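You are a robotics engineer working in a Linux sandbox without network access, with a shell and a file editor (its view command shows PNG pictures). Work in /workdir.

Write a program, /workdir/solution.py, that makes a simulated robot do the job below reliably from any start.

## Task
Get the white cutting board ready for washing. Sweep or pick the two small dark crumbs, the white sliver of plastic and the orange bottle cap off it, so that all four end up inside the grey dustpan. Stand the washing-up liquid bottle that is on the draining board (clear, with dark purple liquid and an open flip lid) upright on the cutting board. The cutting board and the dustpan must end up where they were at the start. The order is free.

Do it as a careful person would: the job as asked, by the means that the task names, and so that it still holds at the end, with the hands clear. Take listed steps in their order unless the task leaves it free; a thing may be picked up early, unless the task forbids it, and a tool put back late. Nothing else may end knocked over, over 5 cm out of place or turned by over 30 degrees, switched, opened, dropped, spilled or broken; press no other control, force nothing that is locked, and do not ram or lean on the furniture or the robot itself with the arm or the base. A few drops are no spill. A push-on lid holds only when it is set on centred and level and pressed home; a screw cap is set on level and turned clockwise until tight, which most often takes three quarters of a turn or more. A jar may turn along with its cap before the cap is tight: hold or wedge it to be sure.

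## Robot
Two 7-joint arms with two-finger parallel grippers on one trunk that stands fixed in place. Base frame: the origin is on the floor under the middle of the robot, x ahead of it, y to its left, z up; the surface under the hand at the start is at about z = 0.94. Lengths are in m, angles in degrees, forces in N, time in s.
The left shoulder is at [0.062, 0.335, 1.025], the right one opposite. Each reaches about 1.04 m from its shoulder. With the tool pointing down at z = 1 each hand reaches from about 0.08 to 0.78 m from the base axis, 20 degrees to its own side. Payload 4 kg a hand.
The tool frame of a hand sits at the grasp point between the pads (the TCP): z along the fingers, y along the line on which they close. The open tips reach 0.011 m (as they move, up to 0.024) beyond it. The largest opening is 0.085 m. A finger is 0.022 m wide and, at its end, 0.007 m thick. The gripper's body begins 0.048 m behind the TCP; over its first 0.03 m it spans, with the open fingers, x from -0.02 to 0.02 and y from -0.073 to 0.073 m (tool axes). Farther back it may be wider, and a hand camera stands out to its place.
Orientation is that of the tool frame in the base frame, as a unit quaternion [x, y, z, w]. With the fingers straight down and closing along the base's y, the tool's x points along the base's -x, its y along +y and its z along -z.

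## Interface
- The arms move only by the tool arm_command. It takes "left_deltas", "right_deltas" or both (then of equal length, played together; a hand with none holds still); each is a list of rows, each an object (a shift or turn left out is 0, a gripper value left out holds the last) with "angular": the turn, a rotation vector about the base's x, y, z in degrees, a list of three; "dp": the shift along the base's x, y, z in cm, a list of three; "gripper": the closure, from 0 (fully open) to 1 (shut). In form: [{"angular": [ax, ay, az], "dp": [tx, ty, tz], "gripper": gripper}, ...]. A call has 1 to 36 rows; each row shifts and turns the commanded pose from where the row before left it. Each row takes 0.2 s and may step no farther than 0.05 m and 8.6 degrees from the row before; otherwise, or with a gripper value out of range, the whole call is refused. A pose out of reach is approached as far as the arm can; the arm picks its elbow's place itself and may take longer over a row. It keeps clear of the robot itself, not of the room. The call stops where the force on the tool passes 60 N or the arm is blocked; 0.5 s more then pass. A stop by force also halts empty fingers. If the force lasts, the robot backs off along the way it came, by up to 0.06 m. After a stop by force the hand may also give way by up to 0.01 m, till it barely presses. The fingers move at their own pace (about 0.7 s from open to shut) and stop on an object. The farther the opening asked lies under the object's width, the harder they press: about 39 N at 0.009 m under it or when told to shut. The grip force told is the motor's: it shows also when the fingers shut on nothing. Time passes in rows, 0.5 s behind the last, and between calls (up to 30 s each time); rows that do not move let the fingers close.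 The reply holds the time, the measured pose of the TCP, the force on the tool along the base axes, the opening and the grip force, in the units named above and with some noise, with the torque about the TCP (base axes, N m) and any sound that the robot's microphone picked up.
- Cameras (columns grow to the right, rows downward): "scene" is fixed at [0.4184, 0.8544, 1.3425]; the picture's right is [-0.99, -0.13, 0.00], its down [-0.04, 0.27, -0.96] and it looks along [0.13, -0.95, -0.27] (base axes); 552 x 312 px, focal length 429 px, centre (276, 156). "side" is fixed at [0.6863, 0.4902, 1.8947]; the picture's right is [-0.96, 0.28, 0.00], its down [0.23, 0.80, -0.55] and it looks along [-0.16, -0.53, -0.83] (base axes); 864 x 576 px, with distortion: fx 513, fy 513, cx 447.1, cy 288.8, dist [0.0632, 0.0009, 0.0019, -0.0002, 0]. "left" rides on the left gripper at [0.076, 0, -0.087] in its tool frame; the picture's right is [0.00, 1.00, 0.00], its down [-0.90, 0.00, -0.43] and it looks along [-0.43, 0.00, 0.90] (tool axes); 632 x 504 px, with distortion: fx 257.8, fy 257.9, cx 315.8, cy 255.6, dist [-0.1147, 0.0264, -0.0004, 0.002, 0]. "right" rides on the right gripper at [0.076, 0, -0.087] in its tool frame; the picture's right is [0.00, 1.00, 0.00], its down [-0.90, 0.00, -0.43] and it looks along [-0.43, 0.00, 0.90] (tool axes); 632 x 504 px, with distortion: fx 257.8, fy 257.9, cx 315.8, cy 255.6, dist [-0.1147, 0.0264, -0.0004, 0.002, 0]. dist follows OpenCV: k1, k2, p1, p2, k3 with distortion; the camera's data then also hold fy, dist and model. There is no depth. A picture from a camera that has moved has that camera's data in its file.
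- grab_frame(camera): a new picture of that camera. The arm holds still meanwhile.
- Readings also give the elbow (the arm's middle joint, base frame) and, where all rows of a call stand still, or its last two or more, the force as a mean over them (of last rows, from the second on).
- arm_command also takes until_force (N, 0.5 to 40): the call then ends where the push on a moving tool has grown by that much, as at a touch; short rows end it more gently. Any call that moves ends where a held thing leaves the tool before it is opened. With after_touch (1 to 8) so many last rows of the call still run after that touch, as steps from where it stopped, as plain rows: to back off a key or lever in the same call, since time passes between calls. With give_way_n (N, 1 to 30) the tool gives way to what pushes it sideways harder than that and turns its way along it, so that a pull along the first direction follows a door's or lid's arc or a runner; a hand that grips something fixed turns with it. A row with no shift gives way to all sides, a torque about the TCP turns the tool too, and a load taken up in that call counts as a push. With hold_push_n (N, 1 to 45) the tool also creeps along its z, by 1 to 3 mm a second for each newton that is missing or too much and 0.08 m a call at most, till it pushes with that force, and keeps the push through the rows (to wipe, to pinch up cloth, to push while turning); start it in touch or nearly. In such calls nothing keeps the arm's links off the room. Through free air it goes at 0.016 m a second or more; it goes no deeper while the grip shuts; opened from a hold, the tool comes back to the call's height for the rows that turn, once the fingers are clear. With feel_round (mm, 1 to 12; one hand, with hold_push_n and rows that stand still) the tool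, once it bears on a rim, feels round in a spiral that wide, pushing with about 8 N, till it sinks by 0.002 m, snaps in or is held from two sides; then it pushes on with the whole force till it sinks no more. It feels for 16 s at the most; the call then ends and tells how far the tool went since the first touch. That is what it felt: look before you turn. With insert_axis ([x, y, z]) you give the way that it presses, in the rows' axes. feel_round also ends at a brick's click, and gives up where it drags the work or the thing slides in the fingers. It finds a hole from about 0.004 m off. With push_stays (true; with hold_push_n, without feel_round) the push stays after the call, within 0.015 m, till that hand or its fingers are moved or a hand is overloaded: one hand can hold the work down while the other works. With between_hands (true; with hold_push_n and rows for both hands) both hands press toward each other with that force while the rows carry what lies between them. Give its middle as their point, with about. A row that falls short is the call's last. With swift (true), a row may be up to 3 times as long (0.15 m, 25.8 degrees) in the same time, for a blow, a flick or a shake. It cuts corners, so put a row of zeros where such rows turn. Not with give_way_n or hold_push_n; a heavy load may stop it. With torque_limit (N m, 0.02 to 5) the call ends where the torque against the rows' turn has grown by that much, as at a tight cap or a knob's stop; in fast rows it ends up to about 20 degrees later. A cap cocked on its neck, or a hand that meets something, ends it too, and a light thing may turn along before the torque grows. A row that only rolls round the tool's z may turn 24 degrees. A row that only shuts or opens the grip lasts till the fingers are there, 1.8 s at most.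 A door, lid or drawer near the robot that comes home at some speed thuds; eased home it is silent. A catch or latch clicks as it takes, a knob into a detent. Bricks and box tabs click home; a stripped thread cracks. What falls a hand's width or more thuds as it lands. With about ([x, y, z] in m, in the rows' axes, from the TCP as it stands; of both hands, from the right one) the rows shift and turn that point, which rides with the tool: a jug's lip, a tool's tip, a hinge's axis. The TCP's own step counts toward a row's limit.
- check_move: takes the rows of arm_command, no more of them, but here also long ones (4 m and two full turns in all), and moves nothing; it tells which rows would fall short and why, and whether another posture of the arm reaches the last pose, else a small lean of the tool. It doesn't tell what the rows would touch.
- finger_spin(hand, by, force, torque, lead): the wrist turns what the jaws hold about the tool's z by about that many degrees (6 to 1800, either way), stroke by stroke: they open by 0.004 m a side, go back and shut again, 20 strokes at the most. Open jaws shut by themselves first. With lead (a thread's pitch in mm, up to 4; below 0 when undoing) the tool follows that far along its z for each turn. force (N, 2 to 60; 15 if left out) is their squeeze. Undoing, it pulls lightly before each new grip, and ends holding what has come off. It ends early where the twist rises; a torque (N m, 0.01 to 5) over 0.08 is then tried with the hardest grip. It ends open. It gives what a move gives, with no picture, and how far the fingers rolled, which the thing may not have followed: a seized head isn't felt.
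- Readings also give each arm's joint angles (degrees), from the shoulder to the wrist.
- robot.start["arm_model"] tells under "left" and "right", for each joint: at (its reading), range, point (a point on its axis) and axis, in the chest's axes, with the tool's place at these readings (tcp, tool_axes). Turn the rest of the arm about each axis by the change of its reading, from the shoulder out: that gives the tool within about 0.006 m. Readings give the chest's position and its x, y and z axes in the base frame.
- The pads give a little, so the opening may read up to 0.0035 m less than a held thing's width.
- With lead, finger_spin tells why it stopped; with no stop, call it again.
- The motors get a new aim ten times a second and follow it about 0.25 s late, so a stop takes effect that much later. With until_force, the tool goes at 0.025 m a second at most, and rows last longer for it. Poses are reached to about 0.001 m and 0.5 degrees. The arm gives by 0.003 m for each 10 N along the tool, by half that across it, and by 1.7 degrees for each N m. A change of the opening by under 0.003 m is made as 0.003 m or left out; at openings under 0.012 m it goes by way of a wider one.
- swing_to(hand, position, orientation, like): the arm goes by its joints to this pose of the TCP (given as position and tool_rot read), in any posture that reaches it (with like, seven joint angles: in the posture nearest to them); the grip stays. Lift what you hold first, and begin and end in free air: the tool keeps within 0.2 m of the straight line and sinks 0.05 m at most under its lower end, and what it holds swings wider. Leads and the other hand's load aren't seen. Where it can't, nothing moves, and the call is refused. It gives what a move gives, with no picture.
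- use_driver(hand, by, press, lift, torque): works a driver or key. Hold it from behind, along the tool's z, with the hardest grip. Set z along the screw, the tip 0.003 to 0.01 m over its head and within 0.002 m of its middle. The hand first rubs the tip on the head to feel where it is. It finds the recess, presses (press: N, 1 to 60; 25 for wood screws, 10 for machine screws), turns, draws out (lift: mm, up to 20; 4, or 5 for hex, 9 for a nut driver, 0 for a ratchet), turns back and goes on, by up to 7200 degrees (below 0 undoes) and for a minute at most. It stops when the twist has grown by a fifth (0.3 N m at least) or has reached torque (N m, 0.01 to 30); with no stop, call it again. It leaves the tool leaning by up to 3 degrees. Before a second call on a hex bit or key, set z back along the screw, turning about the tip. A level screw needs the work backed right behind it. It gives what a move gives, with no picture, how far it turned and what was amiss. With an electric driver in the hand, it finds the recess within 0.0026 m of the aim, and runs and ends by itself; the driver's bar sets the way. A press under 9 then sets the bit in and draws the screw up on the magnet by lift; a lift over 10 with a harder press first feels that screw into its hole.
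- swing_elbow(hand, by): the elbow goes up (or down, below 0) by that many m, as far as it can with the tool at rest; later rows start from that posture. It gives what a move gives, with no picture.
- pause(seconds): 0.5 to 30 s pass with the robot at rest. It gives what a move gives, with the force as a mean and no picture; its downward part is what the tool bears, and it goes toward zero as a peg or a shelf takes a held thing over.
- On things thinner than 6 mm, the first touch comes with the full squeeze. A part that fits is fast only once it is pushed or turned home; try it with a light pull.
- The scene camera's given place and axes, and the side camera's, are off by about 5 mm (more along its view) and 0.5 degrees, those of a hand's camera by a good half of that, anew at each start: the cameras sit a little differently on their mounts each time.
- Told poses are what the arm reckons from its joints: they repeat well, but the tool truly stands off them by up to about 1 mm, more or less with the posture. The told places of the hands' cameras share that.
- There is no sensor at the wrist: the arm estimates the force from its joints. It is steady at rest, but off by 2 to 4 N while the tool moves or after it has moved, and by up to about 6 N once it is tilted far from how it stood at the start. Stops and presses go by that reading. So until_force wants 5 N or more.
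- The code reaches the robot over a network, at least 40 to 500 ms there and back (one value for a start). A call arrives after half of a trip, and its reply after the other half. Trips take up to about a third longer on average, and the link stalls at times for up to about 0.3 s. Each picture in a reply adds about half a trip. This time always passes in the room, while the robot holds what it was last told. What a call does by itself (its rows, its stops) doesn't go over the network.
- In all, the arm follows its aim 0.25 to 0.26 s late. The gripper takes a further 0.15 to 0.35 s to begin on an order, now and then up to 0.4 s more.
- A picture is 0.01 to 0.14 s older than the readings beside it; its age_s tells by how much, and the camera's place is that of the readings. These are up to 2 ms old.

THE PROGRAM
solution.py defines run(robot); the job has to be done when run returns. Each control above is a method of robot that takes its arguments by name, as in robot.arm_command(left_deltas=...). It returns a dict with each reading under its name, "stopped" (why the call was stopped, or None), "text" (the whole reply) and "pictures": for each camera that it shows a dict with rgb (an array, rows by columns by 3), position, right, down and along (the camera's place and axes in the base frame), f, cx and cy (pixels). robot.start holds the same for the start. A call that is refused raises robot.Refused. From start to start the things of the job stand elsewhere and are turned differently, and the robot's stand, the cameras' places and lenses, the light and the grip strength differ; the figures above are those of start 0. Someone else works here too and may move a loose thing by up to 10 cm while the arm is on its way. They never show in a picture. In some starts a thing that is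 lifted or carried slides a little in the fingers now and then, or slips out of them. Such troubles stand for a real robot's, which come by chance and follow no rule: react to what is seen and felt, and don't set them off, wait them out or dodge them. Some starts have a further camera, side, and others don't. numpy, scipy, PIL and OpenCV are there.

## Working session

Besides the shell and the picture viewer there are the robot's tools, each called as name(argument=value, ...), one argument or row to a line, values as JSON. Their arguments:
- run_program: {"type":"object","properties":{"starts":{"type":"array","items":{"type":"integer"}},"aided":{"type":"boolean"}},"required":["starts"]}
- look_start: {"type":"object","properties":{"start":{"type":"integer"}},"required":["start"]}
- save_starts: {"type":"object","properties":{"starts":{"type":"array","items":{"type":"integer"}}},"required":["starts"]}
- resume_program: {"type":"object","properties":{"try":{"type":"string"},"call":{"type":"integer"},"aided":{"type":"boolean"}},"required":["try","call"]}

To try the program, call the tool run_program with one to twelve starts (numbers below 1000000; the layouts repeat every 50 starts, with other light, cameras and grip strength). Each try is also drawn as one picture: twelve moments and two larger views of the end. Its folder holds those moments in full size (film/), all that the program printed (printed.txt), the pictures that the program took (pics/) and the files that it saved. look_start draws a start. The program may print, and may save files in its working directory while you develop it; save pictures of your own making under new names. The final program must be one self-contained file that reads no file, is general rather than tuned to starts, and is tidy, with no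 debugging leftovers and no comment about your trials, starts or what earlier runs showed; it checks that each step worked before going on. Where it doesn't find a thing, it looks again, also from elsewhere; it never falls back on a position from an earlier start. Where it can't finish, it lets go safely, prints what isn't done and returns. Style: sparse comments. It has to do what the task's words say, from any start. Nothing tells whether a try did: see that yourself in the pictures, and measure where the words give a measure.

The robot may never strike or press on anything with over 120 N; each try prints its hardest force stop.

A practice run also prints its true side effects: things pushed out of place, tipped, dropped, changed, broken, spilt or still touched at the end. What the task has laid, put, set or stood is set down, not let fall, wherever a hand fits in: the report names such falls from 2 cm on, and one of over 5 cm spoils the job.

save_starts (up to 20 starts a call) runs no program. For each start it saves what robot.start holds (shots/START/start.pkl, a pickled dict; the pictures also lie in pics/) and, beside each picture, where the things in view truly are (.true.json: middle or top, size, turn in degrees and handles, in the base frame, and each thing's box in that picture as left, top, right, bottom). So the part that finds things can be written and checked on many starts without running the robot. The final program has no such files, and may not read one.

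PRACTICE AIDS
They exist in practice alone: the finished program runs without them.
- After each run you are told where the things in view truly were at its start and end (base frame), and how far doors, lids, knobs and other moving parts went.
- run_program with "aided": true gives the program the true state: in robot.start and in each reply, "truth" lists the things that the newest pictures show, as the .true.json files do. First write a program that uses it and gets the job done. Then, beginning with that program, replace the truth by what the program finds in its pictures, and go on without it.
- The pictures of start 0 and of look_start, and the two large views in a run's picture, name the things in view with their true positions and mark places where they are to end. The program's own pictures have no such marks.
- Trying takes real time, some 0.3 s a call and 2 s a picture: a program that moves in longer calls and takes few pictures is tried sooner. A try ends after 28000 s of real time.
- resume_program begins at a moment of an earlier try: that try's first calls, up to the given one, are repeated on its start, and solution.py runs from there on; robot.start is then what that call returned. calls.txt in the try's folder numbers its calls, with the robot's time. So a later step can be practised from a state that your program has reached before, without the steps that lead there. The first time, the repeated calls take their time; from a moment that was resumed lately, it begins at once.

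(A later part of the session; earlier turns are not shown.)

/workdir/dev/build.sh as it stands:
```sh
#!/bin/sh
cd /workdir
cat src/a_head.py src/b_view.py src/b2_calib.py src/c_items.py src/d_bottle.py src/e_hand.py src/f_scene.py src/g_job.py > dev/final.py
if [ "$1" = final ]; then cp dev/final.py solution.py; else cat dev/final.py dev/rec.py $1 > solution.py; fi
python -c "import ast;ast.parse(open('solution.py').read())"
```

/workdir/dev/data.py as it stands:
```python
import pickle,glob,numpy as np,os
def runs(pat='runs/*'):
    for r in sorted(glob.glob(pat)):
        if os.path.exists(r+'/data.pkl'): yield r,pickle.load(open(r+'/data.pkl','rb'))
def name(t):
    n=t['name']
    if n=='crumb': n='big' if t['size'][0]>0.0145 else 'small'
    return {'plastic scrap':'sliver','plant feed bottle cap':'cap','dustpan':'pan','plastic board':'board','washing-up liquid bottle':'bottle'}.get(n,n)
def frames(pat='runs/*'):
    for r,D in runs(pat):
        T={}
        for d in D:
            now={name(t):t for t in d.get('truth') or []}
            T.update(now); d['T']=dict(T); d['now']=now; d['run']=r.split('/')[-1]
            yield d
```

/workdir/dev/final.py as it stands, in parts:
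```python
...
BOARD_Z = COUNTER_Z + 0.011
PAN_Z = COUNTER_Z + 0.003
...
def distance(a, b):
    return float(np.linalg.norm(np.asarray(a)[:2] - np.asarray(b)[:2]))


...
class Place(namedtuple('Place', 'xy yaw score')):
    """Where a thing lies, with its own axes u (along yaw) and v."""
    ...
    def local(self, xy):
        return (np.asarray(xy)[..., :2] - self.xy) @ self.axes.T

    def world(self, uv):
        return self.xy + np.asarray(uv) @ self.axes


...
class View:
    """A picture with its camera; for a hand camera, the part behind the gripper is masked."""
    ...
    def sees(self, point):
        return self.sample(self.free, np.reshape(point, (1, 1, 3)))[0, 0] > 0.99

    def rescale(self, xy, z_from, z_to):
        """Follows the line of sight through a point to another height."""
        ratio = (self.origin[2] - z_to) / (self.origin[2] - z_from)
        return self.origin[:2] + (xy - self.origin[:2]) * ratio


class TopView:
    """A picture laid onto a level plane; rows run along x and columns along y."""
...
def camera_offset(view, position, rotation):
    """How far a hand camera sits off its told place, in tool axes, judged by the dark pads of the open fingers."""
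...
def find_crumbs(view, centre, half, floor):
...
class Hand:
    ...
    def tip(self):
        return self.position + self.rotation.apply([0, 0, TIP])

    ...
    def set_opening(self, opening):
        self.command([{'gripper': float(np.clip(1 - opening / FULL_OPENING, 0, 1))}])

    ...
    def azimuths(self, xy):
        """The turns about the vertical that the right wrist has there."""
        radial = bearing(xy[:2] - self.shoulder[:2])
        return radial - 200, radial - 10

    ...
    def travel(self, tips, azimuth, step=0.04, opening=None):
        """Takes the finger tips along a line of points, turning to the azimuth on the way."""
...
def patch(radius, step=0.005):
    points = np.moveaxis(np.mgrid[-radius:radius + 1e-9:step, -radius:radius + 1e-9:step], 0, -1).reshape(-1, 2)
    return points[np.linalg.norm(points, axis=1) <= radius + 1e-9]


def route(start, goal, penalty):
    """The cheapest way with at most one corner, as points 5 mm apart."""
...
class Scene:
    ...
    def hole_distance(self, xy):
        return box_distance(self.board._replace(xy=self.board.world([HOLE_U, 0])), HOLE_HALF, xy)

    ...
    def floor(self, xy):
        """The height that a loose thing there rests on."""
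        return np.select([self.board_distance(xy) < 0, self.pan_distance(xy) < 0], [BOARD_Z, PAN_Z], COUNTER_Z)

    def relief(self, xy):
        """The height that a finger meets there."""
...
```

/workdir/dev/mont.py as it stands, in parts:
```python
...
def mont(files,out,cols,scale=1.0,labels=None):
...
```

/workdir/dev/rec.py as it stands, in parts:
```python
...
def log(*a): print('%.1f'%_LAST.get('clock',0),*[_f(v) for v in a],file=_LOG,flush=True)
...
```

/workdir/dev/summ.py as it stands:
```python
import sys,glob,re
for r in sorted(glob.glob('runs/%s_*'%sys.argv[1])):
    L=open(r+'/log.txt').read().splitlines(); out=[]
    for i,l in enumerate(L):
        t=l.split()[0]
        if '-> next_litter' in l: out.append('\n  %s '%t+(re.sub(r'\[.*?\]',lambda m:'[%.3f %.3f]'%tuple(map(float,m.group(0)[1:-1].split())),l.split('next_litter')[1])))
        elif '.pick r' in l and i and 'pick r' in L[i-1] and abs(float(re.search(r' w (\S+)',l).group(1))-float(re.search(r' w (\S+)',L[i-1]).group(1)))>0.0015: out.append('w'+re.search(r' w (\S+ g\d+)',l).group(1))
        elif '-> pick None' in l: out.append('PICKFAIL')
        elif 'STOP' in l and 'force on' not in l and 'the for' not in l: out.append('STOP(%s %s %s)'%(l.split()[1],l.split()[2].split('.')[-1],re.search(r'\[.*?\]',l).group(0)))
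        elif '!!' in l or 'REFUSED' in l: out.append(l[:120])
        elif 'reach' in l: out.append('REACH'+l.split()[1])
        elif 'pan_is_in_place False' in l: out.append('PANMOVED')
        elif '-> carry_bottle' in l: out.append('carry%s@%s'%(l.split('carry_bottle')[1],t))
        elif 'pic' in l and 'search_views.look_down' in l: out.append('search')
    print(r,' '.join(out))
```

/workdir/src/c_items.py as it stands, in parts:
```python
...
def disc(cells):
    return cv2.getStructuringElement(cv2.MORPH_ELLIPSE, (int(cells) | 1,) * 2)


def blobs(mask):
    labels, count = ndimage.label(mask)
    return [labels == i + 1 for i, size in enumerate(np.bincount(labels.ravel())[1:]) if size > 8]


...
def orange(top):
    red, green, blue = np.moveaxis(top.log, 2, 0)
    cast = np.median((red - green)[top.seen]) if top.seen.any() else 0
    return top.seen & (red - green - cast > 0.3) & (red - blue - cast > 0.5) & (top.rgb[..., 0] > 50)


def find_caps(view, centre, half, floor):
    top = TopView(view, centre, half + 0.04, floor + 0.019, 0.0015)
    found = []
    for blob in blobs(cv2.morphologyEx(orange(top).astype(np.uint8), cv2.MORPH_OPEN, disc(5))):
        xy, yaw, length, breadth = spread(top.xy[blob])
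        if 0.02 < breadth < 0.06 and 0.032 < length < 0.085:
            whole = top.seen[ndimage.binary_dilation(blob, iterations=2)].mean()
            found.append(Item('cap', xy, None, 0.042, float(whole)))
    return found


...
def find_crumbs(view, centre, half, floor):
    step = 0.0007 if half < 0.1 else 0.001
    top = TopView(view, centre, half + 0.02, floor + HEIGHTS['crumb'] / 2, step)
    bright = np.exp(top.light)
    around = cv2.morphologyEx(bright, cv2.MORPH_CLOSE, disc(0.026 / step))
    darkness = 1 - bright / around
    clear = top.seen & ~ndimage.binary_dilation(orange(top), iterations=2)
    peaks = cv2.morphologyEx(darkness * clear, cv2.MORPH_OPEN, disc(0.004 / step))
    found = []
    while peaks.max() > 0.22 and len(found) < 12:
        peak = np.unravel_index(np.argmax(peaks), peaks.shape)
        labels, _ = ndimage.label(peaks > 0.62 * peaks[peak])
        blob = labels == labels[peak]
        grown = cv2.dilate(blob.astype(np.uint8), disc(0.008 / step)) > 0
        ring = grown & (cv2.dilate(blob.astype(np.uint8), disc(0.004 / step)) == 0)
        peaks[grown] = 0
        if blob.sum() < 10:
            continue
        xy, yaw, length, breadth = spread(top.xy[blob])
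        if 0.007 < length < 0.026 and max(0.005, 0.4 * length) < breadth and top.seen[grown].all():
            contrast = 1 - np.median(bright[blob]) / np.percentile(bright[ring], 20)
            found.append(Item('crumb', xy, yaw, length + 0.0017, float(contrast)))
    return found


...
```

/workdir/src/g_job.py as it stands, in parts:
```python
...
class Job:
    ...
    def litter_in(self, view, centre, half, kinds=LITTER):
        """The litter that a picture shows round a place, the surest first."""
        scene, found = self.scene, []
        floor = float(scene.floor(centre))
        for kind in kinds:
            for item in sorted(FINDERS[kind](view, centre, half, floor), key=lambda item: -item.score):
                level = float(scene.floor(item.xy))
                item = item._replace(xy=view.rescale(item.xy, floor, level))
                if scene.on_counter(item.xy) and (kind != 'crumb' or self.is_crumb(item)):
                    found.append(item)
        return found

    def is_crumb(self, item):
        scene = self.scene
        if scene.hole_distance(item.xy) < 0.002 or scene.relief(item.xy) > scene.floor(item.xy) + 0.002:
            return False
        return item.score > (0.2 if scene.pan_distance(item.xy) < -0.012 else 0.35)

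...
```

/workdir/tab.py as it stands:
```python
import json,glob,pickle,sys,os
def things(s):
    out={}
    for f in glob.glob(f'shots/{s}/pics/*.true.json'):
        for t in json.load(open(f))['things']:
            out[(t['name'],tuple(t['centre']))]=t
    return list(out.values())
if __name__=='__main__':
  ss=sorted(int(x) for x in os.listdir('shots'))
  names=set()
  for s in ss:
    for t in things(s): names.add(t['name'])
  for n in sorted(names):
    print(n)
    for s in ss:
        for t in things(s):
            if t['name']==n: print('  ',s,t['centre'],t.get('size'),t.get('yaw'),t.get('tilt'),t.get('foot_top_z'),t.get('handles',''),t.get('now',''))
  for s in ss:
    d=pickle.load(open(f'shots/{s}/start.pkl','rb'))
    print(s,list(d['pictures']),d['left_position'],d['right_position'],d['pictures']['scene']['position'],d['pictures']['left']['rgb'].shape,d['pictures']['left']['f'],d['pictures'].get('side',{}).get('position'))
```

```bash
cd /workdir && python dev/summ.py 011 | cut -c1-200; python dev/summ.py 010 | cut -c1-200 | sed -n 7,13p; ls runs/011_start2; grep -h 'truth bottle' runs/011_start{2,7,14,17}/log.txt | awk '{printf "%s/%s ", $6,$8}'
```

```text
runs/011_start14 
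  16.1  (cap,[0.560 0.060],None,0.042,1.000) w0.042 g40 
  43.1  (sliver,[0.470 -0.048],180,0.020,0.161) w0.019 g41 
  75.0  (crumb,[0.482 0.090],70.491,0.017,0.674) w0.015 g19 
  103.7  (crumb,[0.462 0.030],82.404,0.012,0.546) w0.011 g23 
  131.6  None carry 0@195.9
runs/011_start17 
  18.4  (cap,[0.612 0.009],None,0.042,1.000) w0.042 g27 
  47.6  (sliver,[0.523 -0.098],180,0.020,0.184) w0.020 g34 
  81.5  (crumb,[0.536 0.038],70.318,0.016,0.690) w0.016 g18 
  112.9  (crumb,[0.516 -0.021],85.807,0.012,0.558) w0.011 g15 
  143.6  None carry 0@205.4
runs/011_start2 
  18.4  (cap,[0.562 0.060],None,0.042,1.000) w0.042 g19 
  45.3  (sliver,[0.470 -0.049],180,0.020,0.214) w0.019 g21 
  76.7  (crumb,[0.482 0.091],70.589,0.017,0.681) w0.016 g10 STOP(#53 stow [0.6298 -0.2199 1.0158]) 
  98.4  (crumb,[0.461 0.030],88.000,0.013,0.552) w0.011 g18 STOP(#65 stow [0.6731 -0.3490 1.0022]) search search 
  131.8  (crumb,[0.566 -0.217],-178.732,0.018,0.807) w0.016 g12 
  159.4  None carry 0@211.9
runs/011_start29 
  18.0  (cap,[0.610 0.060],None,0.042,1.000) w0.042 g21 
  47.4  (sliver,[0.520 -0.048],180,0.020,0.184) w0.019 g21 
  80.3  (crumb,[0.533 0.090],73.988,0.017,0.688) w0.016 g12 
  110.9  (crumb,[0.513 0.030],82.404,0.012,0.557) w0.011 g11 
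  140.6  None carry 0@197.8
runs/011_start5 
  16.5  (cap,[0.561 0.061],None,0.042,1.000) w0.042 g21 
  42.9  (sliver,[0.471 -0.048],180,0.020,0.173) w0.019 g22 
  74.2  (crumb,[0.482 0.091],70.652,0.016,0.695) w0.016 g13 
  103.0  (crumb,[0.462 0.031],91.157,0.012,0.571) w0.011 g10 
  132.3  None carry 0@190.1
runs/011_start7 
  15.6  (cap,[0.611 0.108],None,0.042,1.000) w0.043 g26 
  41.5  (sliver,[0.523 0.003],180,0.020,0.142) w0.020 g23 
  71.9  (crumb,[0.534 0.140],71.486,0.017,0.684) w0.016 g13 
  98.6  (crumb,[0.514 0.080],78.959,0.011,0.551) w0.011 g16 
  125.6  None carry 0@177.0
runs/010_start3 
  16.7  (cap,[0.508 0.061],None,0.042,1.000) w0.041 g21 
  43.8  (sliver,[0.418 -0.048],180,0.020,0.183) w0.020 g24 
  75.1  (crumb,[0.430 0.091],75.661,0.017,0.684) w0.016 g12 
  105.1  (crumb,[0.410 0.030],85.884,0.012,0.545) w0.011 g21 search search 
  141.4  None carry 0@198.8
runs/010_start5 
calls.txt
data.pkl
film
film.png
log.txt
pics
printed.txt
solution.py
1.0410]/0 1.0410]/0 1.0410]/0 1.0410]/0 1.0420]/0 1.0680]/0 1.0670]/0 1.0670]/1 1.0680]/0 1.0670]/0 1.0680]/1 1.0670]/0 1.0680]/0 1.0670]/1 1.0680]/0 1.0670]/0 1.0680]/1 1.0670]/0 1.0670]/0 1.0520]/0 1.0410]/0 1.0410]/0 1.0410]/0 1.0410]/0 1.0420]/0 1.0670]/0 1.0670]/0 1.0660]/0 1.0660]/0 1.0670]/0 1.0660]/0 1.0680]/0 1.0660]/0 1.0670]/0 1.0660]/0 1.0680]/0 1.0660]/0 1.0660]/0 1.0670]/0 1.0660]/0 1.0670]/0 1.0670]/0 1.0520]/0 1.0410]/0 1.0410]/0 1.0410]/0 1.0410]/0 1.0420]/0 1.0660]/0 1.0680]/0 1.0670]/0 1.0680]/0 1.0670]/0 1.0680]/0 1.0680]/0 1.0670]/0 1.0670]/0 1.0680]/0 1.0670]/0 1.0670]/0 1.0670]/0 1.0660]/0 1.0680]/0 1.0670]/0 1.0670]/0 1.0670]/0 1.0680]/0 1.0520]/0 1.0410]/0 1.0410]/0 1.0410]/0 1.0410]/0 1.0420]/0 1.0680]/0 1.0680]/1 1.0680]/0 1.0690]/0 1.0680]/0 1.0680]/1 1.0680]/0 1.0690]/0 1.0690]/1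 1.0680]/1 1.0680]/0 1.0690]/0 1.0680]/1 1.0690]/0 1.0680]/0 1.0690]/1 1.0680]/0 1.0520]/0 
```

```bash
cd /workdir && cat > dev/p1.py <<'E'
import sys; sys.path.insert(0,'dev')
from data import *; from mont import mont
exec(open('dev/final.py').read())
def view(d): return View(d['pic'],d['read'].get(d['cam']+'_width'))
def dang(a,b,m=360): return (a-b+m/2)%m-m/2
def truepan(d): t=d['T']['pan']; return Place(np.array(t['centre'][:2]),t['yaw'],0)
def calview(d,cache={}):
    v=view(d); h=d['cam']; R=Rotation.from_quat(d['read'][h+'_tool_rot']); k=(d['run'],h)
    if k not in cache and d['read'][h+'_width']>0.084:
        o=camera_offset(v,np.array(d['read'][h+'_position']),R)
        if o is not None: cache[k]=o
    if k in cache: v.origin+=R.apply(cache[k])
    return v
if __name__=='__main__':
  out=[];lab=[];TP=[];FP=[]; last={}
  for d in frames('runs/01[01]*'):
    if d['tag'].startswith('look_into_pan'):
        v=calview(d); P=truepan(d); F=find_crumbs(v,P.world([0.06,0]),0.16,PAN_Z); last[d['run']]=(d,v,F)
        for n in('big','small'):
            t=d['T'].get(n)
            if t and t['centre'][1]<-0.2 and t['centre'][2]<0.95:
                f=[f for f in F if distance(f.xy,t['centre'])<0.01]; TP.append((n,round(f[0].score,2) if f else None,d['run']))
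        for f in F:
            if all(distance(f.xy,d['T'][n]['centre'])>0.01 for n in('big','small') if n in d['T']): FP.append((round(f.score,2),*np.round(P.local(f.xy)*1000).astype(int).tolist()))
  print(sorted([t[1] or 0 for t in TP if t[0]=='big']),[(t[1],t[2][4:]) for t in TP if t[0]=='small']); print(len(FP),sorted(FP)[::-1][:30])
  for r,(d,v,F) in last.items():
    top=TopView(v,truepan(d).world([0.06,0]),0.16,PAN_Z+0.003,0.001); out.append(np.clip(top.rgb[:,:,::-1]*1.4,0,255).astype(np.uint8)); lab.append(r)
  mont(out[:8],'dev/m1.png',4,1.15,lab)
E
python dev/p1.py; grep -A1 'look_into_pan.look_down\|search_views.look_down' runs/010_start3/log.txt | tail -8 | cut -c1-100; grep 'litter_in' runs/010_start3/log.txt | tail -4 | cut -c1-260
```

```text
[0, 0, 0.5, 0.5, 0.51, 0.51, 0.51, 0.52, 0.52, 0.52, 0.52, 0.52, 0.52, 0.54, 0.55, 0.55, 0.55] [(0.39, 'start0'), (0.34, 'start3'), (0.36, 'start14'), (0.36, 'start17'), (0.3, 'start2'), (0.27, 'start2'), (None, 'start29'), (0.36, 'start5'), (0.33, 'start7')]
431 [(0.57, 114, -172), (0.57, 113, -172), (0.56, 114, -172), (0.56, 113, -172), (0.52, 114, -172), (0.37, -57, 81), (0.34, -57, 96), (0.33, -57, 110), (0.32, -56, -9), (0.32, -57, 96), (0.31, -56, -24), (0.31, -57, 66), (0.31, -57, 66), (0.31, -59, 59), (0.29, -56, 51), (0.29, -57, 96), (0.29, -59, 104), (0.28, -59, 119), (0.28, -59, 104), (0.27, -47, -87), (0.27, -57, 111), (0.27, -59, 119), (0.26, -47, -87), (0.26, -47, -101), (0.26, -59, 118), (0.26, -59, 89), (0.25, 39, -146), (0.25, -47, -102), (0.25, -55, -10), (0.25, -56, 81)]
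130.8 #78 pic19 look_into_pan.look_down
130.8    truth small [0.6350 -0.4150 0.9470] -93.000 3
--
138.4 #82 pic21 search_views.look_down
138.4   -> litter_in ((cap,[0.6819 -0.3770],None,0.042,1.000),(sliver,[0.5833 -0.3664],182,0.020,0.5
--
141.4 #84 pic22 search_views.look_down
141.4   -> litter_in ((cap,[0.6820 -0.3764],None,0.042,1.000),(sliver,[0.5823 -0.3654],182,0.020,0.4
130.8   -> litter_in ((cap,[0.6815 -0.3771],None,0.042,1.000),(sliver,[0.5826 -0.3661],180,0.020,0.559),(crumb,[0.6285 -0.3804],72.272,0.017,0.514))
134.5   -> litter_in ()
138.4   -> litter_in ((cap,[0.6819 -0.3770],None,0.042,1.000),(sliver,[0.5833 -0.3664],182,0.020,0.556),(crumb,[0.6284 -0.3803],68.882,0.017,0.523))
141.4   -> litter_in ((cap,[0.6820 -0.3764],None,0.042,1.000),(sliver,[0.5823 -0.3654],182,0.020,0.409),(crumb,[0.6281 -0.3798],68.227,0.016,0.541),(crumb,[0.6345 -0.4140],101.633,0.012,0.345))
```

View /workdir/dev/m1.png

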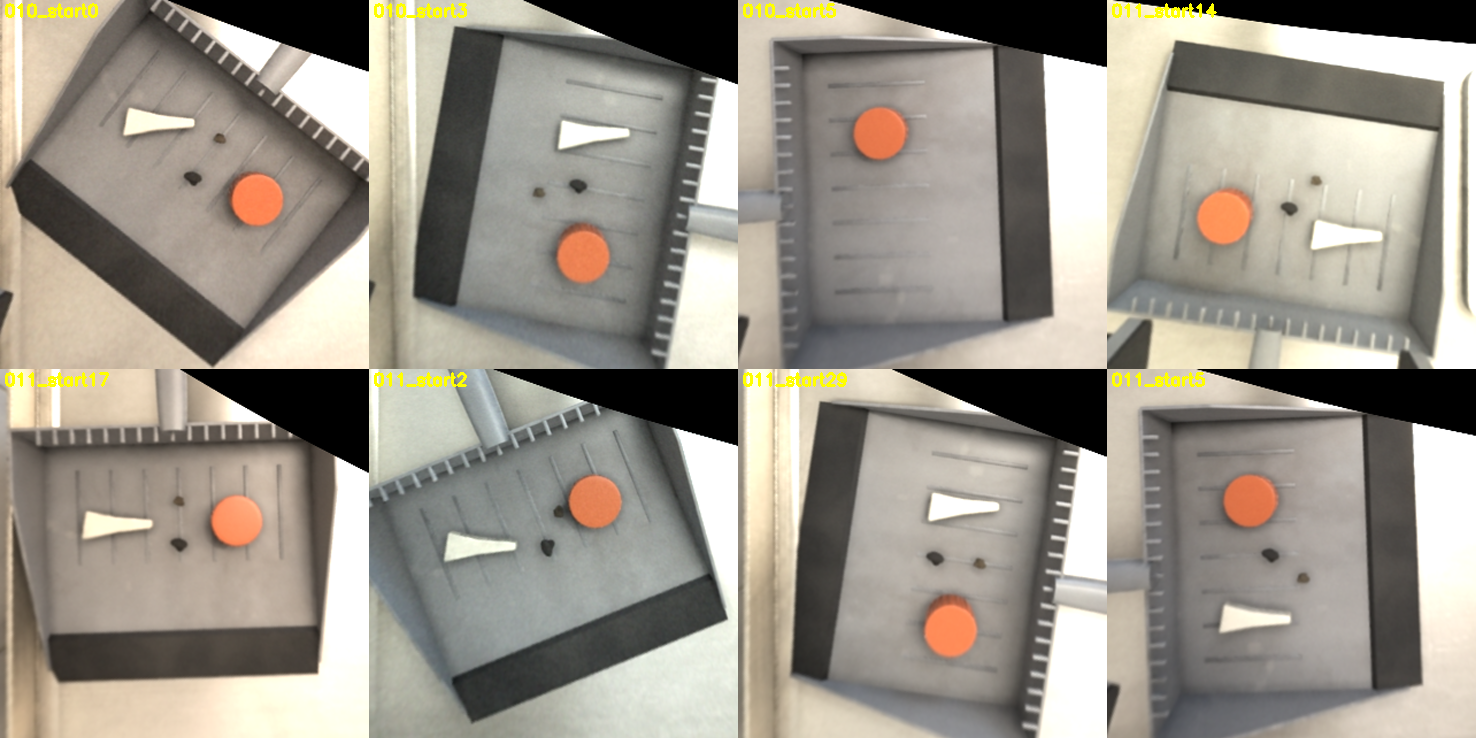

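```bash
cd /workdir && python - <<'E'
s=open('src/c_items.py').read()
s=s.replace(" and len(found) < 12:",":")
s=s.replace('''    return top.seen & (red - green - cast > 0.3) & (red - blue - cast > 0.5) & (top.rgb[..., 0] > 50)
''','''    mask = top.seen & (red - green - cast > 0.3) & (red - blue - cast > 0.5) & (top.rgb[..., 0] > 50)
    return cv2.morphologyEx(mask.astype(np.uint8), cv2.MORPH_OPEN, disc(0.012 / top.step)) > 0
''')
s=s.replace("blobs(cv2.morphologyEx(orange(top).astype(np.uint8), cv2.MORPH_OPEN, disc(5)))","blobs(orange(top))")
open('src/c_items.py','w').write(s)
s=open('src/g_job.py').read()
s=s.replace("self.is_crumb(item))","self.is_crumb(view, item))")
s=s.replace('''    def is_crumb(self, item):
        scene = self.scene
        if scene.hole_distance(item.xy) < 0.002 or scene.relief(item.xy) > scene.floor(item.xy) + 0.002:
            return False
''','''    def is_crumb(self, view, item):
        scene = self.scene
        heights = scene.floor(item.xy) + np.arange(0.004, 0.066, 0.002)
        sight = view.rescale(item.xy, heights[0], heights[:, None])
        if scene.hole_distance(item.xy) < 0.002 or np.any(scene.relief(sight) > heights):
            return False
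''')
open('src/g_job.py','w').write(s)
E
cat > dev/drop.py <<'E'

# ======== dev: drop things on purpose ========
_SC={'A':('pan',0.15,0),'B':('pan',0.128,0.03),'C':('pan',0.185,0),'D':('pan',0.06,0.137),'E':('pan',-0.058,0.06),'F':('board',0.162,0.06),'G':('pan',0.05,0.121),'H':('pan',-0.02,0.05),'I':('pan',0.03,0.105),'J':('board',0.15,-0.07),'K':('pan',0.15,-0.09),'L':('pan',-0.1,0.03)}
_PLAN=%PLAN%
_stow=Job.stow; _done=[]
def _drop_stow(self,item,height):
    key=min(_PLAN,key=lambda k:distance(k,self.scene.pan.xy)); plan=_PLAN[key]
    who=item.kind if item.kind!='crumb' else ('big' if item.width>0.0148 else 'small')
    todo=plan[['cap','sliver','big','small'].index(who)]; k=_done.count(who); _done.append(who)
    if k>=len(todo): return _stow(self,item,height)
    f,u,v=_SC[todo[k]]; P=getattr(self.scene,f); spot=P.world([u,v])
    if f=='pan' and abs(v)>0.11 and P.world([u,-v])[1]>spot[1]: spot=P.world([u,-v])
    hand,scene=self.right,self.scene
    way=route(hand.tip[:2],spot,scene.litter_penalty)
    heights=np.maximum(scene.relief(way[:,None]+patch(0.04)).max(1)+0.014,BOARD_Z+0.028)
    heights=ndimage.uniform_filter1d(ndimage.maximum_filter1d(heights,7),5)
    if hand.travel(np.c_[way,heights],np.clip(hand.azimuth,*hand.azimuths(spot)),step=0.025):
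        log('!! DROP',who,todo[k]); hand.set_opening(hand.opening+0.02)
Job.stow=_drop_stow
E
cat > dev/mkdrop.py <<'E'
import sys; sys.path.insert(0,'/workdir')
from tab import things
plan={}
for a in sys.argv[1:]:
    s,p=a.split('='); t=[t for t in things(int(s)%50) if t['name']=='dustpan'][0]; plan[tuple(t['centre'][:2])]=p.split(',')
open('dev/drop_.py','w').write(open('dev/drop.py').read().replace('%PLAN%',repr(plan)))
E
python dev/mkdrop.py 50=A,A,A,A 51=F,F,F,F 53=D,D,D,D 54=G,G,G,G 56=E,E,E,E 58=B,B,B,B; dev/build.sh dev/drop_.py
```

```text
(no output)
```

run_program(
  starts=[50,51,53,54,56,58],
  aided=true,
)

```text
start 50: the program ran to its end; ended at 340 s after 216 calls; force stops 0; side effects: none; picture: runs/012_start50/film.png
truly, at the start (base frame, m): crumb middle [0.432, 0.09, 0.954], turned -90.0 degrees; dustpan middle [0.544, -0.342, 0.972], turned -38.0 degrees; crumb middle [0.411, 0.03, 0.954], turned -90.0 degrees; plastic scrap middle [0.419, -0.05, 0.955], turned -90.0 degrees; plant feed bottle cap middle [0.51, 0.06, 0.963], turned -90.0 degrees; washing-up liquid bottle middle [0.76, 0.306, 1.041], turned -161.0 degrees; plastic board middle [0.45, 0.03, 0.945], turned -90.0 degrees; sponge middle [0.66, 0.03, 0.956]; washing-up liquid bottle cap middle [0.76, 0.306, 1.143], turned -161.0 degrees; washing-up liquid bottle flip lid middle [0.751, 0.333, 1.146], turned to 176.0 degrees (shut 0.0, open 185.0)
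truly, at the end (base frame, m): crumb middle [0.67, -0.448, 0.945], turned -56.0 degrees; dustpan middle [0.544, -0.342, 0.972], turned -38.0 degrees; plastic scrap middle [0.536, -0.404, 0.948], turned -102.0 degrees; plant feed bottle cap middle [0.597, -0.321, 0.956], turned -103.0 degrees; washing-up liquid bottle middle [0.45, 0.046, 1.052], turned 123.0 degrees; plastic board middle [0.45, 0.03, 0.945], turned -90.0 degrees; washing-up liquid bottle flip lid middle [0.474, 0.062, 1.157], turned to 176.2 degrees (shut 0.0, open 185.0); washing-up liquid bottle cap middle [0.45, 0.046, 1.154], turned 123.0 degrees; sponge middle [0.66, 0.03, 0.956]; kitchen light switch middle [0.835, 0.041, 1.281], turned to 5.0 degrees (shut -5.0, open 5.0); tap lever middle [0.699, 0.514, 1.25], turned to -0.0 degrees (shut 0.0, open 26.0)
truly, parts that move: washing-up liquid bottle flip lid turns from 0 (shut) to 185 (open) degrees: 176 at the start, 176 to 176.2 on the way, 176.2 at the end; tap lever turns from 0 (shut) to 26 (open) degrees: -0 at the start, -0 to -0 on the way, -0 at the end; tap spout turns from -75 (shut) to 75 (open) degrees: -27.8 at the start, -27.8 to -27.8 on the way, -27.8 at the end; kitchen light switch turns from -5 (shut) to 5 (open) degrees: 5 at the start, 5 to 5 on the way, 5 at the end; tap temperature swivel turns from -45 (shut) to 45 (open) degrees: 0 at the start, 0 to 0 on the way, 0 at the end
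Not done: a crumb is not seen in the dustpan.
t 339.8 pics 77

start 51: the program ran to its end; ended at 491 s after 262 calls; force stops 0; side effects: none; picture: runs/012_start51/film.png
truly, at the start (base frame, m): crumb middle [0.533, 0.14, 0.954], turned -90.0 degrees; dustpan middle [0.552, -0.321, 0.972], turned 3.0 degrees; crumb middle [0.511, 0.08, 0.954], turned -90.0 degrees; plastic scrap middle [0.52, 0.0, 0.955], turned -90.0 degrees; plant feed bottle cap middle [0.61, 0.11, 0.963], turned -90.0 degrees; washing-up liquid bottle middle [0.716, 0.248, 1.041], turned 64.0 degrees; plastic board middle [0.55, 0.08, 0.945], turned -90.0 degrees; washing-up liquid bottle cap middle [0.716, 0.248, 1.143], turned 64.0 degrees; washing-up liquid bottle flip lid middle [0.742, 0.235, 1.146], turned to 176.0 degrees (shut 0.0, open 185.0)
truly, at the end (base frame, m): crumb middle [0.596, -0.32, 0.946], turned 114.0 degrees; dustpan middle [0.552, -0.321, 0.972], turned 3.0 degrees; crumb middle [0.615, -0.088, 0.942], turned -51.0 degrees; plastic scrap middle [0.602, -0.091, 0.955], turned -94.0 degrees; plant feed bottle cap middle [0.58, -0.27, 0.956], turned 84.0 degrees; washing-up liquid bottle middle [0.553, 0.097, 1.052], turned 34.0 degrees; plastic board middle [0.55, 0.08, 0.945], turned -90.0 degrees; washing-up liquid bottle cap middle [0.553, 0.097, 1.154], turned 34.0 degrees; washing-up liquid bottle flip lid middle [0.569, 0.073, 1.157], turned to 176.2 degrees (shut 0.0, open 185.0); sponge middle [0.76, 0.08, 0.956]
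truly, parts that move: washing-up liquid bottle flip lid turns from 0 (shut) to 185 (open) degrees: 176 at the start, 176 to 176.2 on the way, 176.2 at the end; kitchen light switch turns from -5 (shut) to 5 (open) degrees: 5 at the start, 5 to 5 on the way, 5 at the end; tap lever turns from 0 (shut) to 26 (open) degrees: -0 at the start, -0 to -0 on the way, -0 at the end; tap temperature swivel turns from -45 (shut) to 45 (open) degrees: 0 at the start, 0 to 0 on the way, 0 at the end; tap spout turns from -75 (shut) to 75 (open) degrees: -27.8 at the start, -27.8 to -27.8 on the way, -27.8 at the end
Not done: a sliver is not seen in the dustpan.
Not done: a crumb is not seen in the dustpan.
t 490.9 pics 91

start 53: the program ran to its end; ended at 387 s after 250 calls; force stops 0; side effects: none; picture: runs/012_start53/film.png
truly, at the start (base frame, m): crumb middle [0.432, 0.09, 0.954], turned -90.0 degrees; dustpan middle [0.639, -0.343, 0.972], turned -101.0 degrees; crumb middle [0.411, 0.03, 0.954], turned -90.0 degrees; plastic scrap middle [0.419, -0.05, 0.955], turned -90.0 degrees; plant feed bottle cap middle [0.51, 0.06, 0.963], turned -90.0 degrees; washing-up liquid bottle middle [0.641, 0.294, 1.041], turned -77.0 degrees; plastic board middle [0.45, 0.03, 0.945], turned -90.0 degrees; washing-up liquid bottle flip lid middle [0.613, 0.287, 1.146], turned to 176.0 degrees (shut 0.0, open 185.0); washing-up liquid bottle cap middle [0.641, 0.294, 1.143], turned -77.0 degrees; sponge middle [0.66, 0.03, 0.956]
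truly, at the end (base frame, m): crumb middle [0.629, -0.381, 0.947], turned 169.0 degrees; dustpan middle [0.639, -0.343, 0.972], turned -101.0 degrees; plastic scrap middle [0.588, -0.355, 0.948], turned -156.0 degrees; plant feed bottle cap middle [0.685, -0.381, 0.956], turned -33.0 degrees; washing-up liquid bottle middle [0.456, 0.052, 1.052], turned -105.0 degrees; plastic board middle [0.452, 0.031, 0.945], turned -89.0 degrees; washing-up liquid bottle flip lid middle [0.428, 0.059, 1.157], turned to 176.2 degrees (shut 0.0, open 185.0); washing-up liquid bottle cap middle [0.456, 0.052, 1.154], turned -105.0 degrees; sponge middle [0.66, 0.03, 0.956]; kitchen light switch middle [0.835, 0.041, 1.281], turned to 5.0 degrees (shut -5.0, open 5.0); tap lever middle [0.699, 0.514, 1.25], turned to -0.0 degrees (shut 0.0, open 26.0)
truly, parts that move: washing-up liquid bottle flip lid turns from 0 (shut) to 185 (open) degrees: 176 at the start, 176 to 176.2 on the way, 176.2 at the end; tap lever turns from 0 (shut) to 26 (open) degrees: -0 at the start, -0 to -0 on the way, -0 at the end; tap spout turns from -75 (shut) to 75 (open) degrees: -27.8 at the start, -27.8 to -27.8 on the way, -27.8 at the end; kitchen light switch turns from -5 (shut) to 5 (open) degrees: 5 at the start, 5 to 5 on the way, 5 at the end; tap temperature swivel turns from -45 (shut) to 45 (open) degrees: 0 at the start, 0 to 0 on the way, 0 at the end
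Not done: a crumb is not seen in the dustpan.
t 387.0 pics 85

start 54: the program ran to its end; ended at 604 s after 354 calls; force stops 0; side effects: none; picture: runs/012_start54/film.png
truly, at the start (base frame, m): crumb middle [0.432, 0.09, 0.954], turned -90.0 degrees; dustpan middle [0.63, -0.372, 0.972], turned 121.0 degrees; crumb middle [0.411, 0.03, 0.954], turned -90.0 degrees; plastic scrap middle [0.419, -0.05, 0.955], turned -90.0 degrees; plant feed bottle cap middle [0.51, 0.06, 0.963], turned -90.0 degrees; washing-up liquid bottle middle [0.753, 0.243, 1.041], turned 118.0 degrees; plastic board middle [0.45, 0.03, 0.945], turned -90.0 degrees; sponge middle [0.66, 0.03, 0.956]; washing-up liquid bottle cap middle [0.753, 0.243, 1.143], turned 118.0 degrees
truly, at the end (base frame, m): crumb middle [0.65, -0.218, 0.948], turned 100.0 degrees; dustpan middle [0.63, -0.372, 0.972], turned 121.0 degrees; crumb middle [0.691, -0.259, 0.947], turned 93.0 degrees; plastic scrap middle [0.679, -0.264, 0.948], turned -76.0 degrees; plant feed bottle cap middle [0.617, -0.24, 0.958], turned -116.0 degrees; washing-up liquid bottle middle [0.449, 0.047, 1.052], turned 75.0 degrees; plastic board middle [0.45, 0.03, 0.945], turned -90.0 degrees; washing-up liquid bottle cap middle [0.449, 0.047, 1.154], turned 75.0 degrees; washing-up liquid bottle flip lid middle [0.477, 0.039, 1.157], turned to 176.2 degrees (shut 0.0, open 185.0); sponge middle [0.66, 0.03, 0.956]; kitchen light switch middle [0.835, 0.041, 1.281], turned to 5.0 degrees (shut -5.0, open 5.0); tap lever middle [0.699, 0.514, 1.25], turned to -0.0 degrees (shut 0.0, open 26.0)
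truly, parts that move: tap lever turns from 0 (shut) to 26 (open) degrees: -0 at the start, -0 to -0 on the way, -0 at the end; tap spout turns from -75 (shut) to 75 (open) degrees: -27.8 at the start, -27.8 to -27.8 on the way, -27.8 at the end; washing-up liquid bottle flip lid turns from 0 (shut) to 185 (open) degrees: 176 at the start, 176 to 176.2 on the way, 176.2 at the end; kitchen light switch turns from -5 (shut) to 5 (open) degrees: 5 at the start, 5 to 5 on the way, 5 at the end; tap temperature swivel turns from -45 (shut) to 45 (open) degrees: 0 at the start, 0 to 0 on the way, 0 at the end
Not done: a crumb is not seen in the dustpan.
t 604.4 pics 148

start 56: the program ran to its end; ended at 699 s after 370 calls; force stops 0; side effects: none; picture: runs/012_start56/film.png
truly, at the start (base frame, m): crumb middle [0.482, 0.04, 0.954], turned -90.0 degrees; dustpan middle [0.533, -0.369, 0.972], turned 83.0 degrees; crumb middle [0.461, -0.02, 0.954], turned -90.0 degrees; plastic scrap middle [0.469, -0.1, 0.955], turned -90.0 degrees; plant feed bottle cap middle [0.56, 0.01, 0.963], turned -90.0 degrees; washing-up liquid bottle middle [0.63, 0.199, 1.041], turned -32.0 degrees; plastic board middle [0.5, -0.02, 0.945], turned -90.0 degrees; washing-up liquid bottle flip lid middle [0.615, 0.175, 1.146], turned to 176.0 degrees (shut 0.0, open 185.0); washing-up liquid bottle cap middle [0.63, 0.199, 1.143], turned -32.0 degrees
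truly, at the end (base frame, m): crumb middle [0.458, -0.422, 0.943], turned -76.0 degrees; dustpan middle [0.53, -0.368, 0.972], turned 83.0 degrees; crumb middle [0.545, -0.331, 0.946], turned 109.0 degrees; plastic scrap middle [0.454, -0.445, 0.944], turned 160.0 degrees; plant feed bottle cap middle [0.485, -0.333, 0.956], turned 62.0 degrees; washing-up liquid bottle middle [0.498, -0.005, 1.052], turned -75.0 degrees; plastic board middle [0.5, -0.02, 0.945], turned -90.0 degrees; washing-up liquid bottle cap middle [0.498, -0.005, 1.154], turned -75.0 degrees; washing-up liquid bottle flip lid middle [0.471, -0.013, 1.157], turned to 176.6 degrees (shut 0.0, open 185.0); sponge middle [0.71, -0.02, 0.956]; kitchen light switch middle [0.885, -0.009, 1.281], turned to 5.0 degrees (shut -5.0, open 5.0); tap lever middle [0.749, 0.464, 1.25], turned to -0.0 degrees (shut 0.0, open 26.0)
truly, parts that move: washing-up liquid bottle flip lid turns from 0 (shut) to 185 (open) degrees: 176 at the start, 176 to 176.6 on the way, 176.6 at the end; kitchen light switch turns from -5 (shut) to 5 (open) degrees: 5 at the start, 5 to 5 on the way, 5 at the end; tap lever turns from 0 (shut) to 26 (open) degrees: -0 at the start, -0 to -0 on the way, -0 at the end; tap temperature swivel turns from -45 (shut) to 45 (open) degrees: 0 at the start, 0 to 0 on the way, 0 at the end; tap spout turns from -75 (shut) to 75 (open) degrees: -27.8 at the start, -27.8 to -27.8 on the way, -27.8 at the end
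Not done: a sliver is not seen in the dustpan.
Not done: a crumb is not seen in the dustpan.
t 698.5 pics 131

start 58: the program ran to its end; ended at 238 s after 135 calls; force stops 0; side effects: none; picture: runs/012_start58/film.png
truly, at the start (base frame, m): crumb middle [0.482, 0.04, 0.954], turned -90.0 degrees; dustpan middle [0.647, -0.438, 0.972], turned 85.0 degrees; crumb middle [0.461, -0.02, 0.954], turned -90.0 degrees; plastic scrap middle [0.469, -0.1, 0.955], turned -90.0 degrees; plant feed bottle cap middle [0.56, 0.01, 0.963], turned -90.0 degrees; washing-up liquid bottle middle [0.581, 0.275, 1.041], turned -52.0 degrees; plastic board middle [0.5, -0.02, 0.945], turned -90.0 degrees; washing-up liquid bottle flip lid middle [0.559, 0.257, 1.146], turned to 176.0 degrees (shut 0.0, open 185.0); washing-up liquid bottle cap middle [0.581, 0.275, 1.143], turned -52.0 degrees
truly, at the end (base frame, m): crumb middle [0.657, -0.33, 0.947], turned 79.0 degrees; dustpan middle [0.647, -0.438, 0.972], turned 85.0 degrees; plastic scrap middle [0.63, -0.314, 0.951], turned -86.0 degrees; plant feed bottle cap middle [0.602, -0.404, 0.956], turned -81.0 degrees; washing-up liquid bottle middle [0.503, 0.004, 1.052], turned -41.0 degrees; plastic board middle [0.503, -0.019, 0.945], turned -89.0 degrees; washing-up liquid bottle flip lid middle [0.484, -0.018, 1.157], turned to 176.2 degrees (shut 0.0, open 185.0); washing-up liquid bottle cap middle [0.503, 0.004, 1.154], turned -41.0 degrees; sponge middle [0.71, -0.02, 0.956]; kitchen light switch middle [0.885, -0.009, 1.281], turned to 5.0 degrees (shut -5.0, open 5.0)
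truly, parts that move: washing-up liquid bottle flip lid turns from 0 (shut) to 185 (open) degrees: 176 at the start, 176 to 176.2 on the way, 176.2 at the end; kitchen light switch turns from -5 (shut) to 5 (open) degrees: 5 at the start, 5 to 5 on the way, 5 at the end; tap lever turns from 0 (shut) to 26 (open) degrees: -0 at the start, -0 to -0 on the way, -0 at the end; tap temperature swivel turns from -45 (shut) to 45 (open) degrees: 0 at the start, 0 to 0 on the way, 0 at the end; tap spout turns from -75 (shut) to 75 (open) degrees: -27.8 at the start, -27.8 to -27.8 on the way, -27.8 at the end
t 237.5 pics 42
```

```bash
cd /workdir && python dev/summ.py 012 | sed -e 's/\(search \)\{3,\}/search+ /g' -e 's/,None//' | cut -c1-150 | awk '{k=$2 $3; if(k==p){n++} else {if(n)print "     (x" n+1 ")"; n=0; print}; p=k}' | head -100
```

```text
     (x2)
  17.4  (cap,[0.511 0.058],0.042,1.000) w0.041 g20 33.0 !! DROP cap A 
  41.2  (cap,[0.664 -0.443],0.042,1.000) w0.042 g21 
  71.2  (sliver,[0.418 -0.051],180,0.020,0.209) w0.019 g23 90.4 !! DROP sliver A 
  99.8  (sliver,[0.662 -0.442],166,0.020,0.311) w0.020 g23 
  130.1  (crumb,[0.431 0.089],69.747,0.017,0.691) w0.016 g13 147.7 !! DROP big A 
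  155.8  (crumb,[0.410 0.029],91.365,0.012,0.569) w0.011 g18 174.2 !! DROP small A search+ 
  204.8  (crumb,[0.556 -0.115],60.745,0.015,0.413) PICKFAIL search+ 
  264.8  None carry 0@331.2
runs/012_start51 
  20.4  (cap,[0.611 0.108],0.042,1.000) w0.043 g25 35.0 !! DROP cap F 
  44.9  (cap,[0.600 -0.132],0.042,1.000) w0.042 g22 
  77.0  (sliver,[0.521 0.002],180,0.020,0.144) w0.020 g22 95.0 !! DROP sliver F 
  106.0  (crumb,[0.534 0.140],73.557,0.017,0.692) w0.016 g13 121.8 !! DROP big F 
  132.2  (crumb,[0.513 0.079],91.569,0.012,0.564) w0.011 g20 149.9 !! DROP small F 
  160.3  (crumb,[0.622 -0.092],94.205,0.010,0.396) PICKFAIL 
  180.3  (crumb,[0.621 -0.092],93.563,0.011,0.368) PICKFAIL search 
  200.8  (crumb,[0.672 -0.117],123.738,0.013,0.626) w0.016 g14 
  239.1  (crumb,[0.622 -0.092],94.205,0.010,0.409) PICKFAIL search 
  260.1  (crumb,[0.617 -0.089],130.974,0.010,0.654) PICKFAIL search 
  286.6  (crumb,[0.617 -0.089],138.397,0.011,0.621) PICKFAIL search search 
  316.7  (crumb,[0.611 -0.090],170.349,0.016,0.382) PICKFAIL search search 
  337.3  (crumb,[0.611 -0.090],45.959,0.016,0.378) PICKFAIL search+ 
  410.3  None carry 0@479.9
runs/012_start53 
  17.2  (cap,[0.512 0.059],0.042,1.000) w0.041 g19 32.1 !! DROP cap D 
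  40.2  (sliver,[0.423 -0.046],180,0.020,0.125) w0.020 g20 57.1 !! DROP sliver D 
  66.2  (crumb,[0.436 0.090],69.871,0.017,0.690) w0.016 g10 81.6 !! DROP big D 
  90.1  (crumb,[0.417 0.030],80.178,0.011,0.550) w0.011 g18 106.2 !! DROP small D search 
  117.6  (cap,[0.406 -0.424],0.042,1.000) w0.042 g20 search search 
  153.6  (crumb,[0.463 -0.332],162.578,0.015,0.742) w0.016 g11 search search 
  190.2  (crumb,[0.482 -0.377],157.434,0.011,0.431) w0.006 g0 PICKFAIL search 
  215.8  (sliver,[0.435 -0.375],116,0.020,0.428) w0.019 g20 search 
  252.2  (crumb,[0.483 -0.377],121.289,0.011,0.408) w0.008 g3 w0.006 g1 PICKFAIL search+ 
  317.4  None carry 0@377.9
runs/012_start54 
  19.6  (cap,[0.509 0.060],0.042,1.000) w0.041 g20 36.1 !! DROP cap G 
  45.0  (sliver,[0.418 -0.050],180,0.020,0.201) w0.019 g21 64.7 !! DROP sliver G 
  75.4  (crumb,[0.430 0.091],72.785,0.017,0.686) w0.016 g12 94.1 !! DROP big G 
  103.3  (crumb,[0.409 0.030],78.589,0.012,0.547) w0.011 g13 121.4 !! DROP small G search search 
  137.1  (crumb,[0.578 -0.251],-138.097,0.011,0.364) PICKFAIL search search 
  155.2  (crumb,[0.593 -0.243],-138.508,0.013,0.261) PICKFAIL search search 
  175.2  (crumb,[0.592 -0.242],-139.290,0.013,0.357) PICKFAIL 
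  186.7  (crumb,[0.591 -0.244],-144.114,0.016,0.343) PICKFAIL search search 
  207.7  (crumb,[0.592 -0.242],-145.383,0.013,0.339) PICKFAIL 
  219.0  (crumb,[0.592 -0.243],53.008,0.011,0.298) PICKFAIL search+ 
  265.8  (crumb,[0.251 -0.305],84.997,0.011,0.357) PICKFAIL search search 
  288.7  (crumb,[0.639 -0.214],-150.161,0.011,0.256) PICKFAIL search+ 
  339.4  (crumb,[0.251 -0.304],97.723,0.009,0.381) PICKFAIL search search 
  369.8  (crumb,[0.639 -0.214],45.889,0.010,0.202) PICKFAIL search search 
  394.1  (crumb,[0.640 -0.215],-143.615,0.010,0.273) PICKFAIL search 
  420.1  (crumb,[0.559 -0.098],90.000,0.014,0.367) PICKFAIL 
  431.8  (crumb,[0.655 -0.205],-164.502,0.011,0.208) PICKFAIL search search 
  459.8  (crumb,[0.585 -0.247],62.832,0.009,0.257) PICKFAIL search+ 
  521.1  None carry 0@594.4
runs/012_start56 
  19.4  (cap,[0.559 0.010],0.042,1.000) w0.042 g20 36.3 !! DROP cap E 
  45.0  (cap,[0.457 -0.473],0.042,1.000) w0.042 g20 
  77.5  (sliver,[0.468 -0.100],180,0.020,0.213) w0.019 g19 96.8 !! DROP sliver E 
  106.9  (crumb,[0.480 0.041],70.618,0.017,0.687) w0.016 g10 125.0 !! DROP big E 
  135.1  (crumb,[0.460 -0.020],89.869,0.013,0.563) w0.011 g13 153.7 !! DROP small E 
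  162.2  (crumb,[0.442 -0.436],143.867,0.023,0.516) PICKFAIL 
  189.1  (crumb,[0.443 -0.436],139.478,0.022,0.538) PICKFAIL 
  215.9  (crumb,[0.443 -0.436],137.209,0.022,0.582) PICKFAIL search 
  246.1  (crumb,[0.456 -0.421],82.282,0.018,0.608) PICKFAIL search 
  272.6  (crumb,[0.456 -0.421],80.126,0.017,0.610) PICKFAIL search 
  294.4  (crumb,[0.456 -0.422],83.687,0.017,0.591) PICKFAIL search 
  321.1  (crumb,[0.456 -0.422],80.957,0.017,0.585) PICKFAIL search 
  350.7  (crumb,[0.456 -0.421],79.206,0.018,0.580) PICKFAIL search 
  368.7  (crumb,[0.427 -0.576],54.220,0.011,0.516) w0.010 g14 search 
  416.6  (crumb,[0.530 -0.238],170.411,0.013,0.273) PICKFAIL search search 
  439.7  (sliver,[0.454 -0.446],430,0.020,0.396) PICKFAIL search 
  457.6  (sliver,[0.455 -0.445],428,0.020,0.427) PICKFAIL search search 
  480.1  (sliver,[0.454 -0.447],430,0.020,0.362) PICKFAIL search search 
  509.8  (sliver,[0.454 -0.447],430,0.020,0.340) PICKFAIL search 
  528.5  (sliver,[0.454 -0.445],430,0.020,0.393) PICKFAIL search+ 
  595.9  None carry 0.022@640.0 carry 0@688.0
runs/012_start58 
  18.9  (cap,[0.560 0.010],0.042,1.000) w0.042 g30 34.3 !! DROP cap B 
  43.1  (cap,[0.631 -0.296],0.042,1.000) w0.043 g37 
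  73.6  (sliver,[0.469 -0.099],180,0.020,0.186) w0.019 g30 91.9 !! DROP sliver B 
  102.0  (crumb,[0.482 0.042],71.648,0.017,0.692) w0.016 g14 119.5 !! DROP big B 
  128.6  (crumb,[0.463 -0.019],74.422,0.012,0.561) w0.011 g22 145.7 !! DROP small B 
  154.4  None carry 0@227.5
```

```bash
cd /workdir && cat > dev/p2.py <<'E'
from p1 import *
# close top views round things that lie off the board, in the last pictures that show them
out=[];lab=[]
for spec in sys.argv[2:]:
    s,n,k=spec.split(':'); fr=[d for d in frames('runs/%s_start%s'%(sys.argv[1],s)) if d['cam']=='right' and 'bottle' not in d['tag']]
    for d in fr: calview(d)
    t=fr[-1]['T'][n]; c=np.array(t['centre'])
    fr=[d for d in fr if n in d['T'] and distance(d['T'][n]['centre'],c)<0.004 and view(d).sees(c)]
    fr=sorted(fr,key=lambda d:np.linalg.norm(view(d).origin-c))
    seen=[]
    for d in fr:
        v=calview(d)
        if any(np.linalg.norm(v.origin-o)<0.03 for o in seen): continue
        seen.append(v.origin)
        top=TopView(v,c[:2],0.045,c[2],0.0005); im=np.clip(top.rgb[:,:,::-1]*1.3,0,255).astype(np.uint8); im[~top.seen]//=2
        out.append(im); lab.append('%s %s %d'%(s,n,d['n']))
        if len(seen)>=int(k): break
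    print(spec,c,t['tilt'],'pan frame',np.round(truepan(d).local(c)*1000))
mont(out,'dev/m1.png',8,1.0,lab)
E
python dev/p2.py 012 50:big:3 50:small:3 51:sliver:2 51:small:2 53:small:3 54:big:2 54:small:2 54:cap:1 56:sliver:2 56:small:2 58:sliver:1 58:small:1
```

```text
50:big:3 [ 0.67  -0.448  0.945] 8 pan frame [165.  -6.]
50:small:3 [ 0.674 -0.437  0.945] 11 pan frame [161.   5.]
51:sliver:2 [ 0.602 -0.091  0.955] 90 pan frame [ 62. 227.]
51:small:2 [ 0.615 -0.088  0.942] 31 pan frame [ 75. 229.]
53:small:3 [ 0.674 -0.474  0.947] 32 pan frame [122.  59.]
54:big:2 [ 0.65  -0.218  0.948] 5 pan frame [122. -96.]
54:small:2 [ 0.691 -0.259  0.947] 2 pan frame [  65. -110.]
54:cap:1 [ 0.617 -0.24   0.958] 174 pan frame [120. -57.]
56:sliver:2 [ 0.454 -0.445  0.944] 0 pan frame [-86.  66.]
56:small:2 [ 0.545 -0.331  0.946] 173 pan frame [ 39. -10.]
58:sliver:1 [ 0.63  -0.314  0.951] 5 pan frame [122.  28.]
58:small:1 [ 0.608 -0.334  0.947] 32 pan frame [100.  48.]
```

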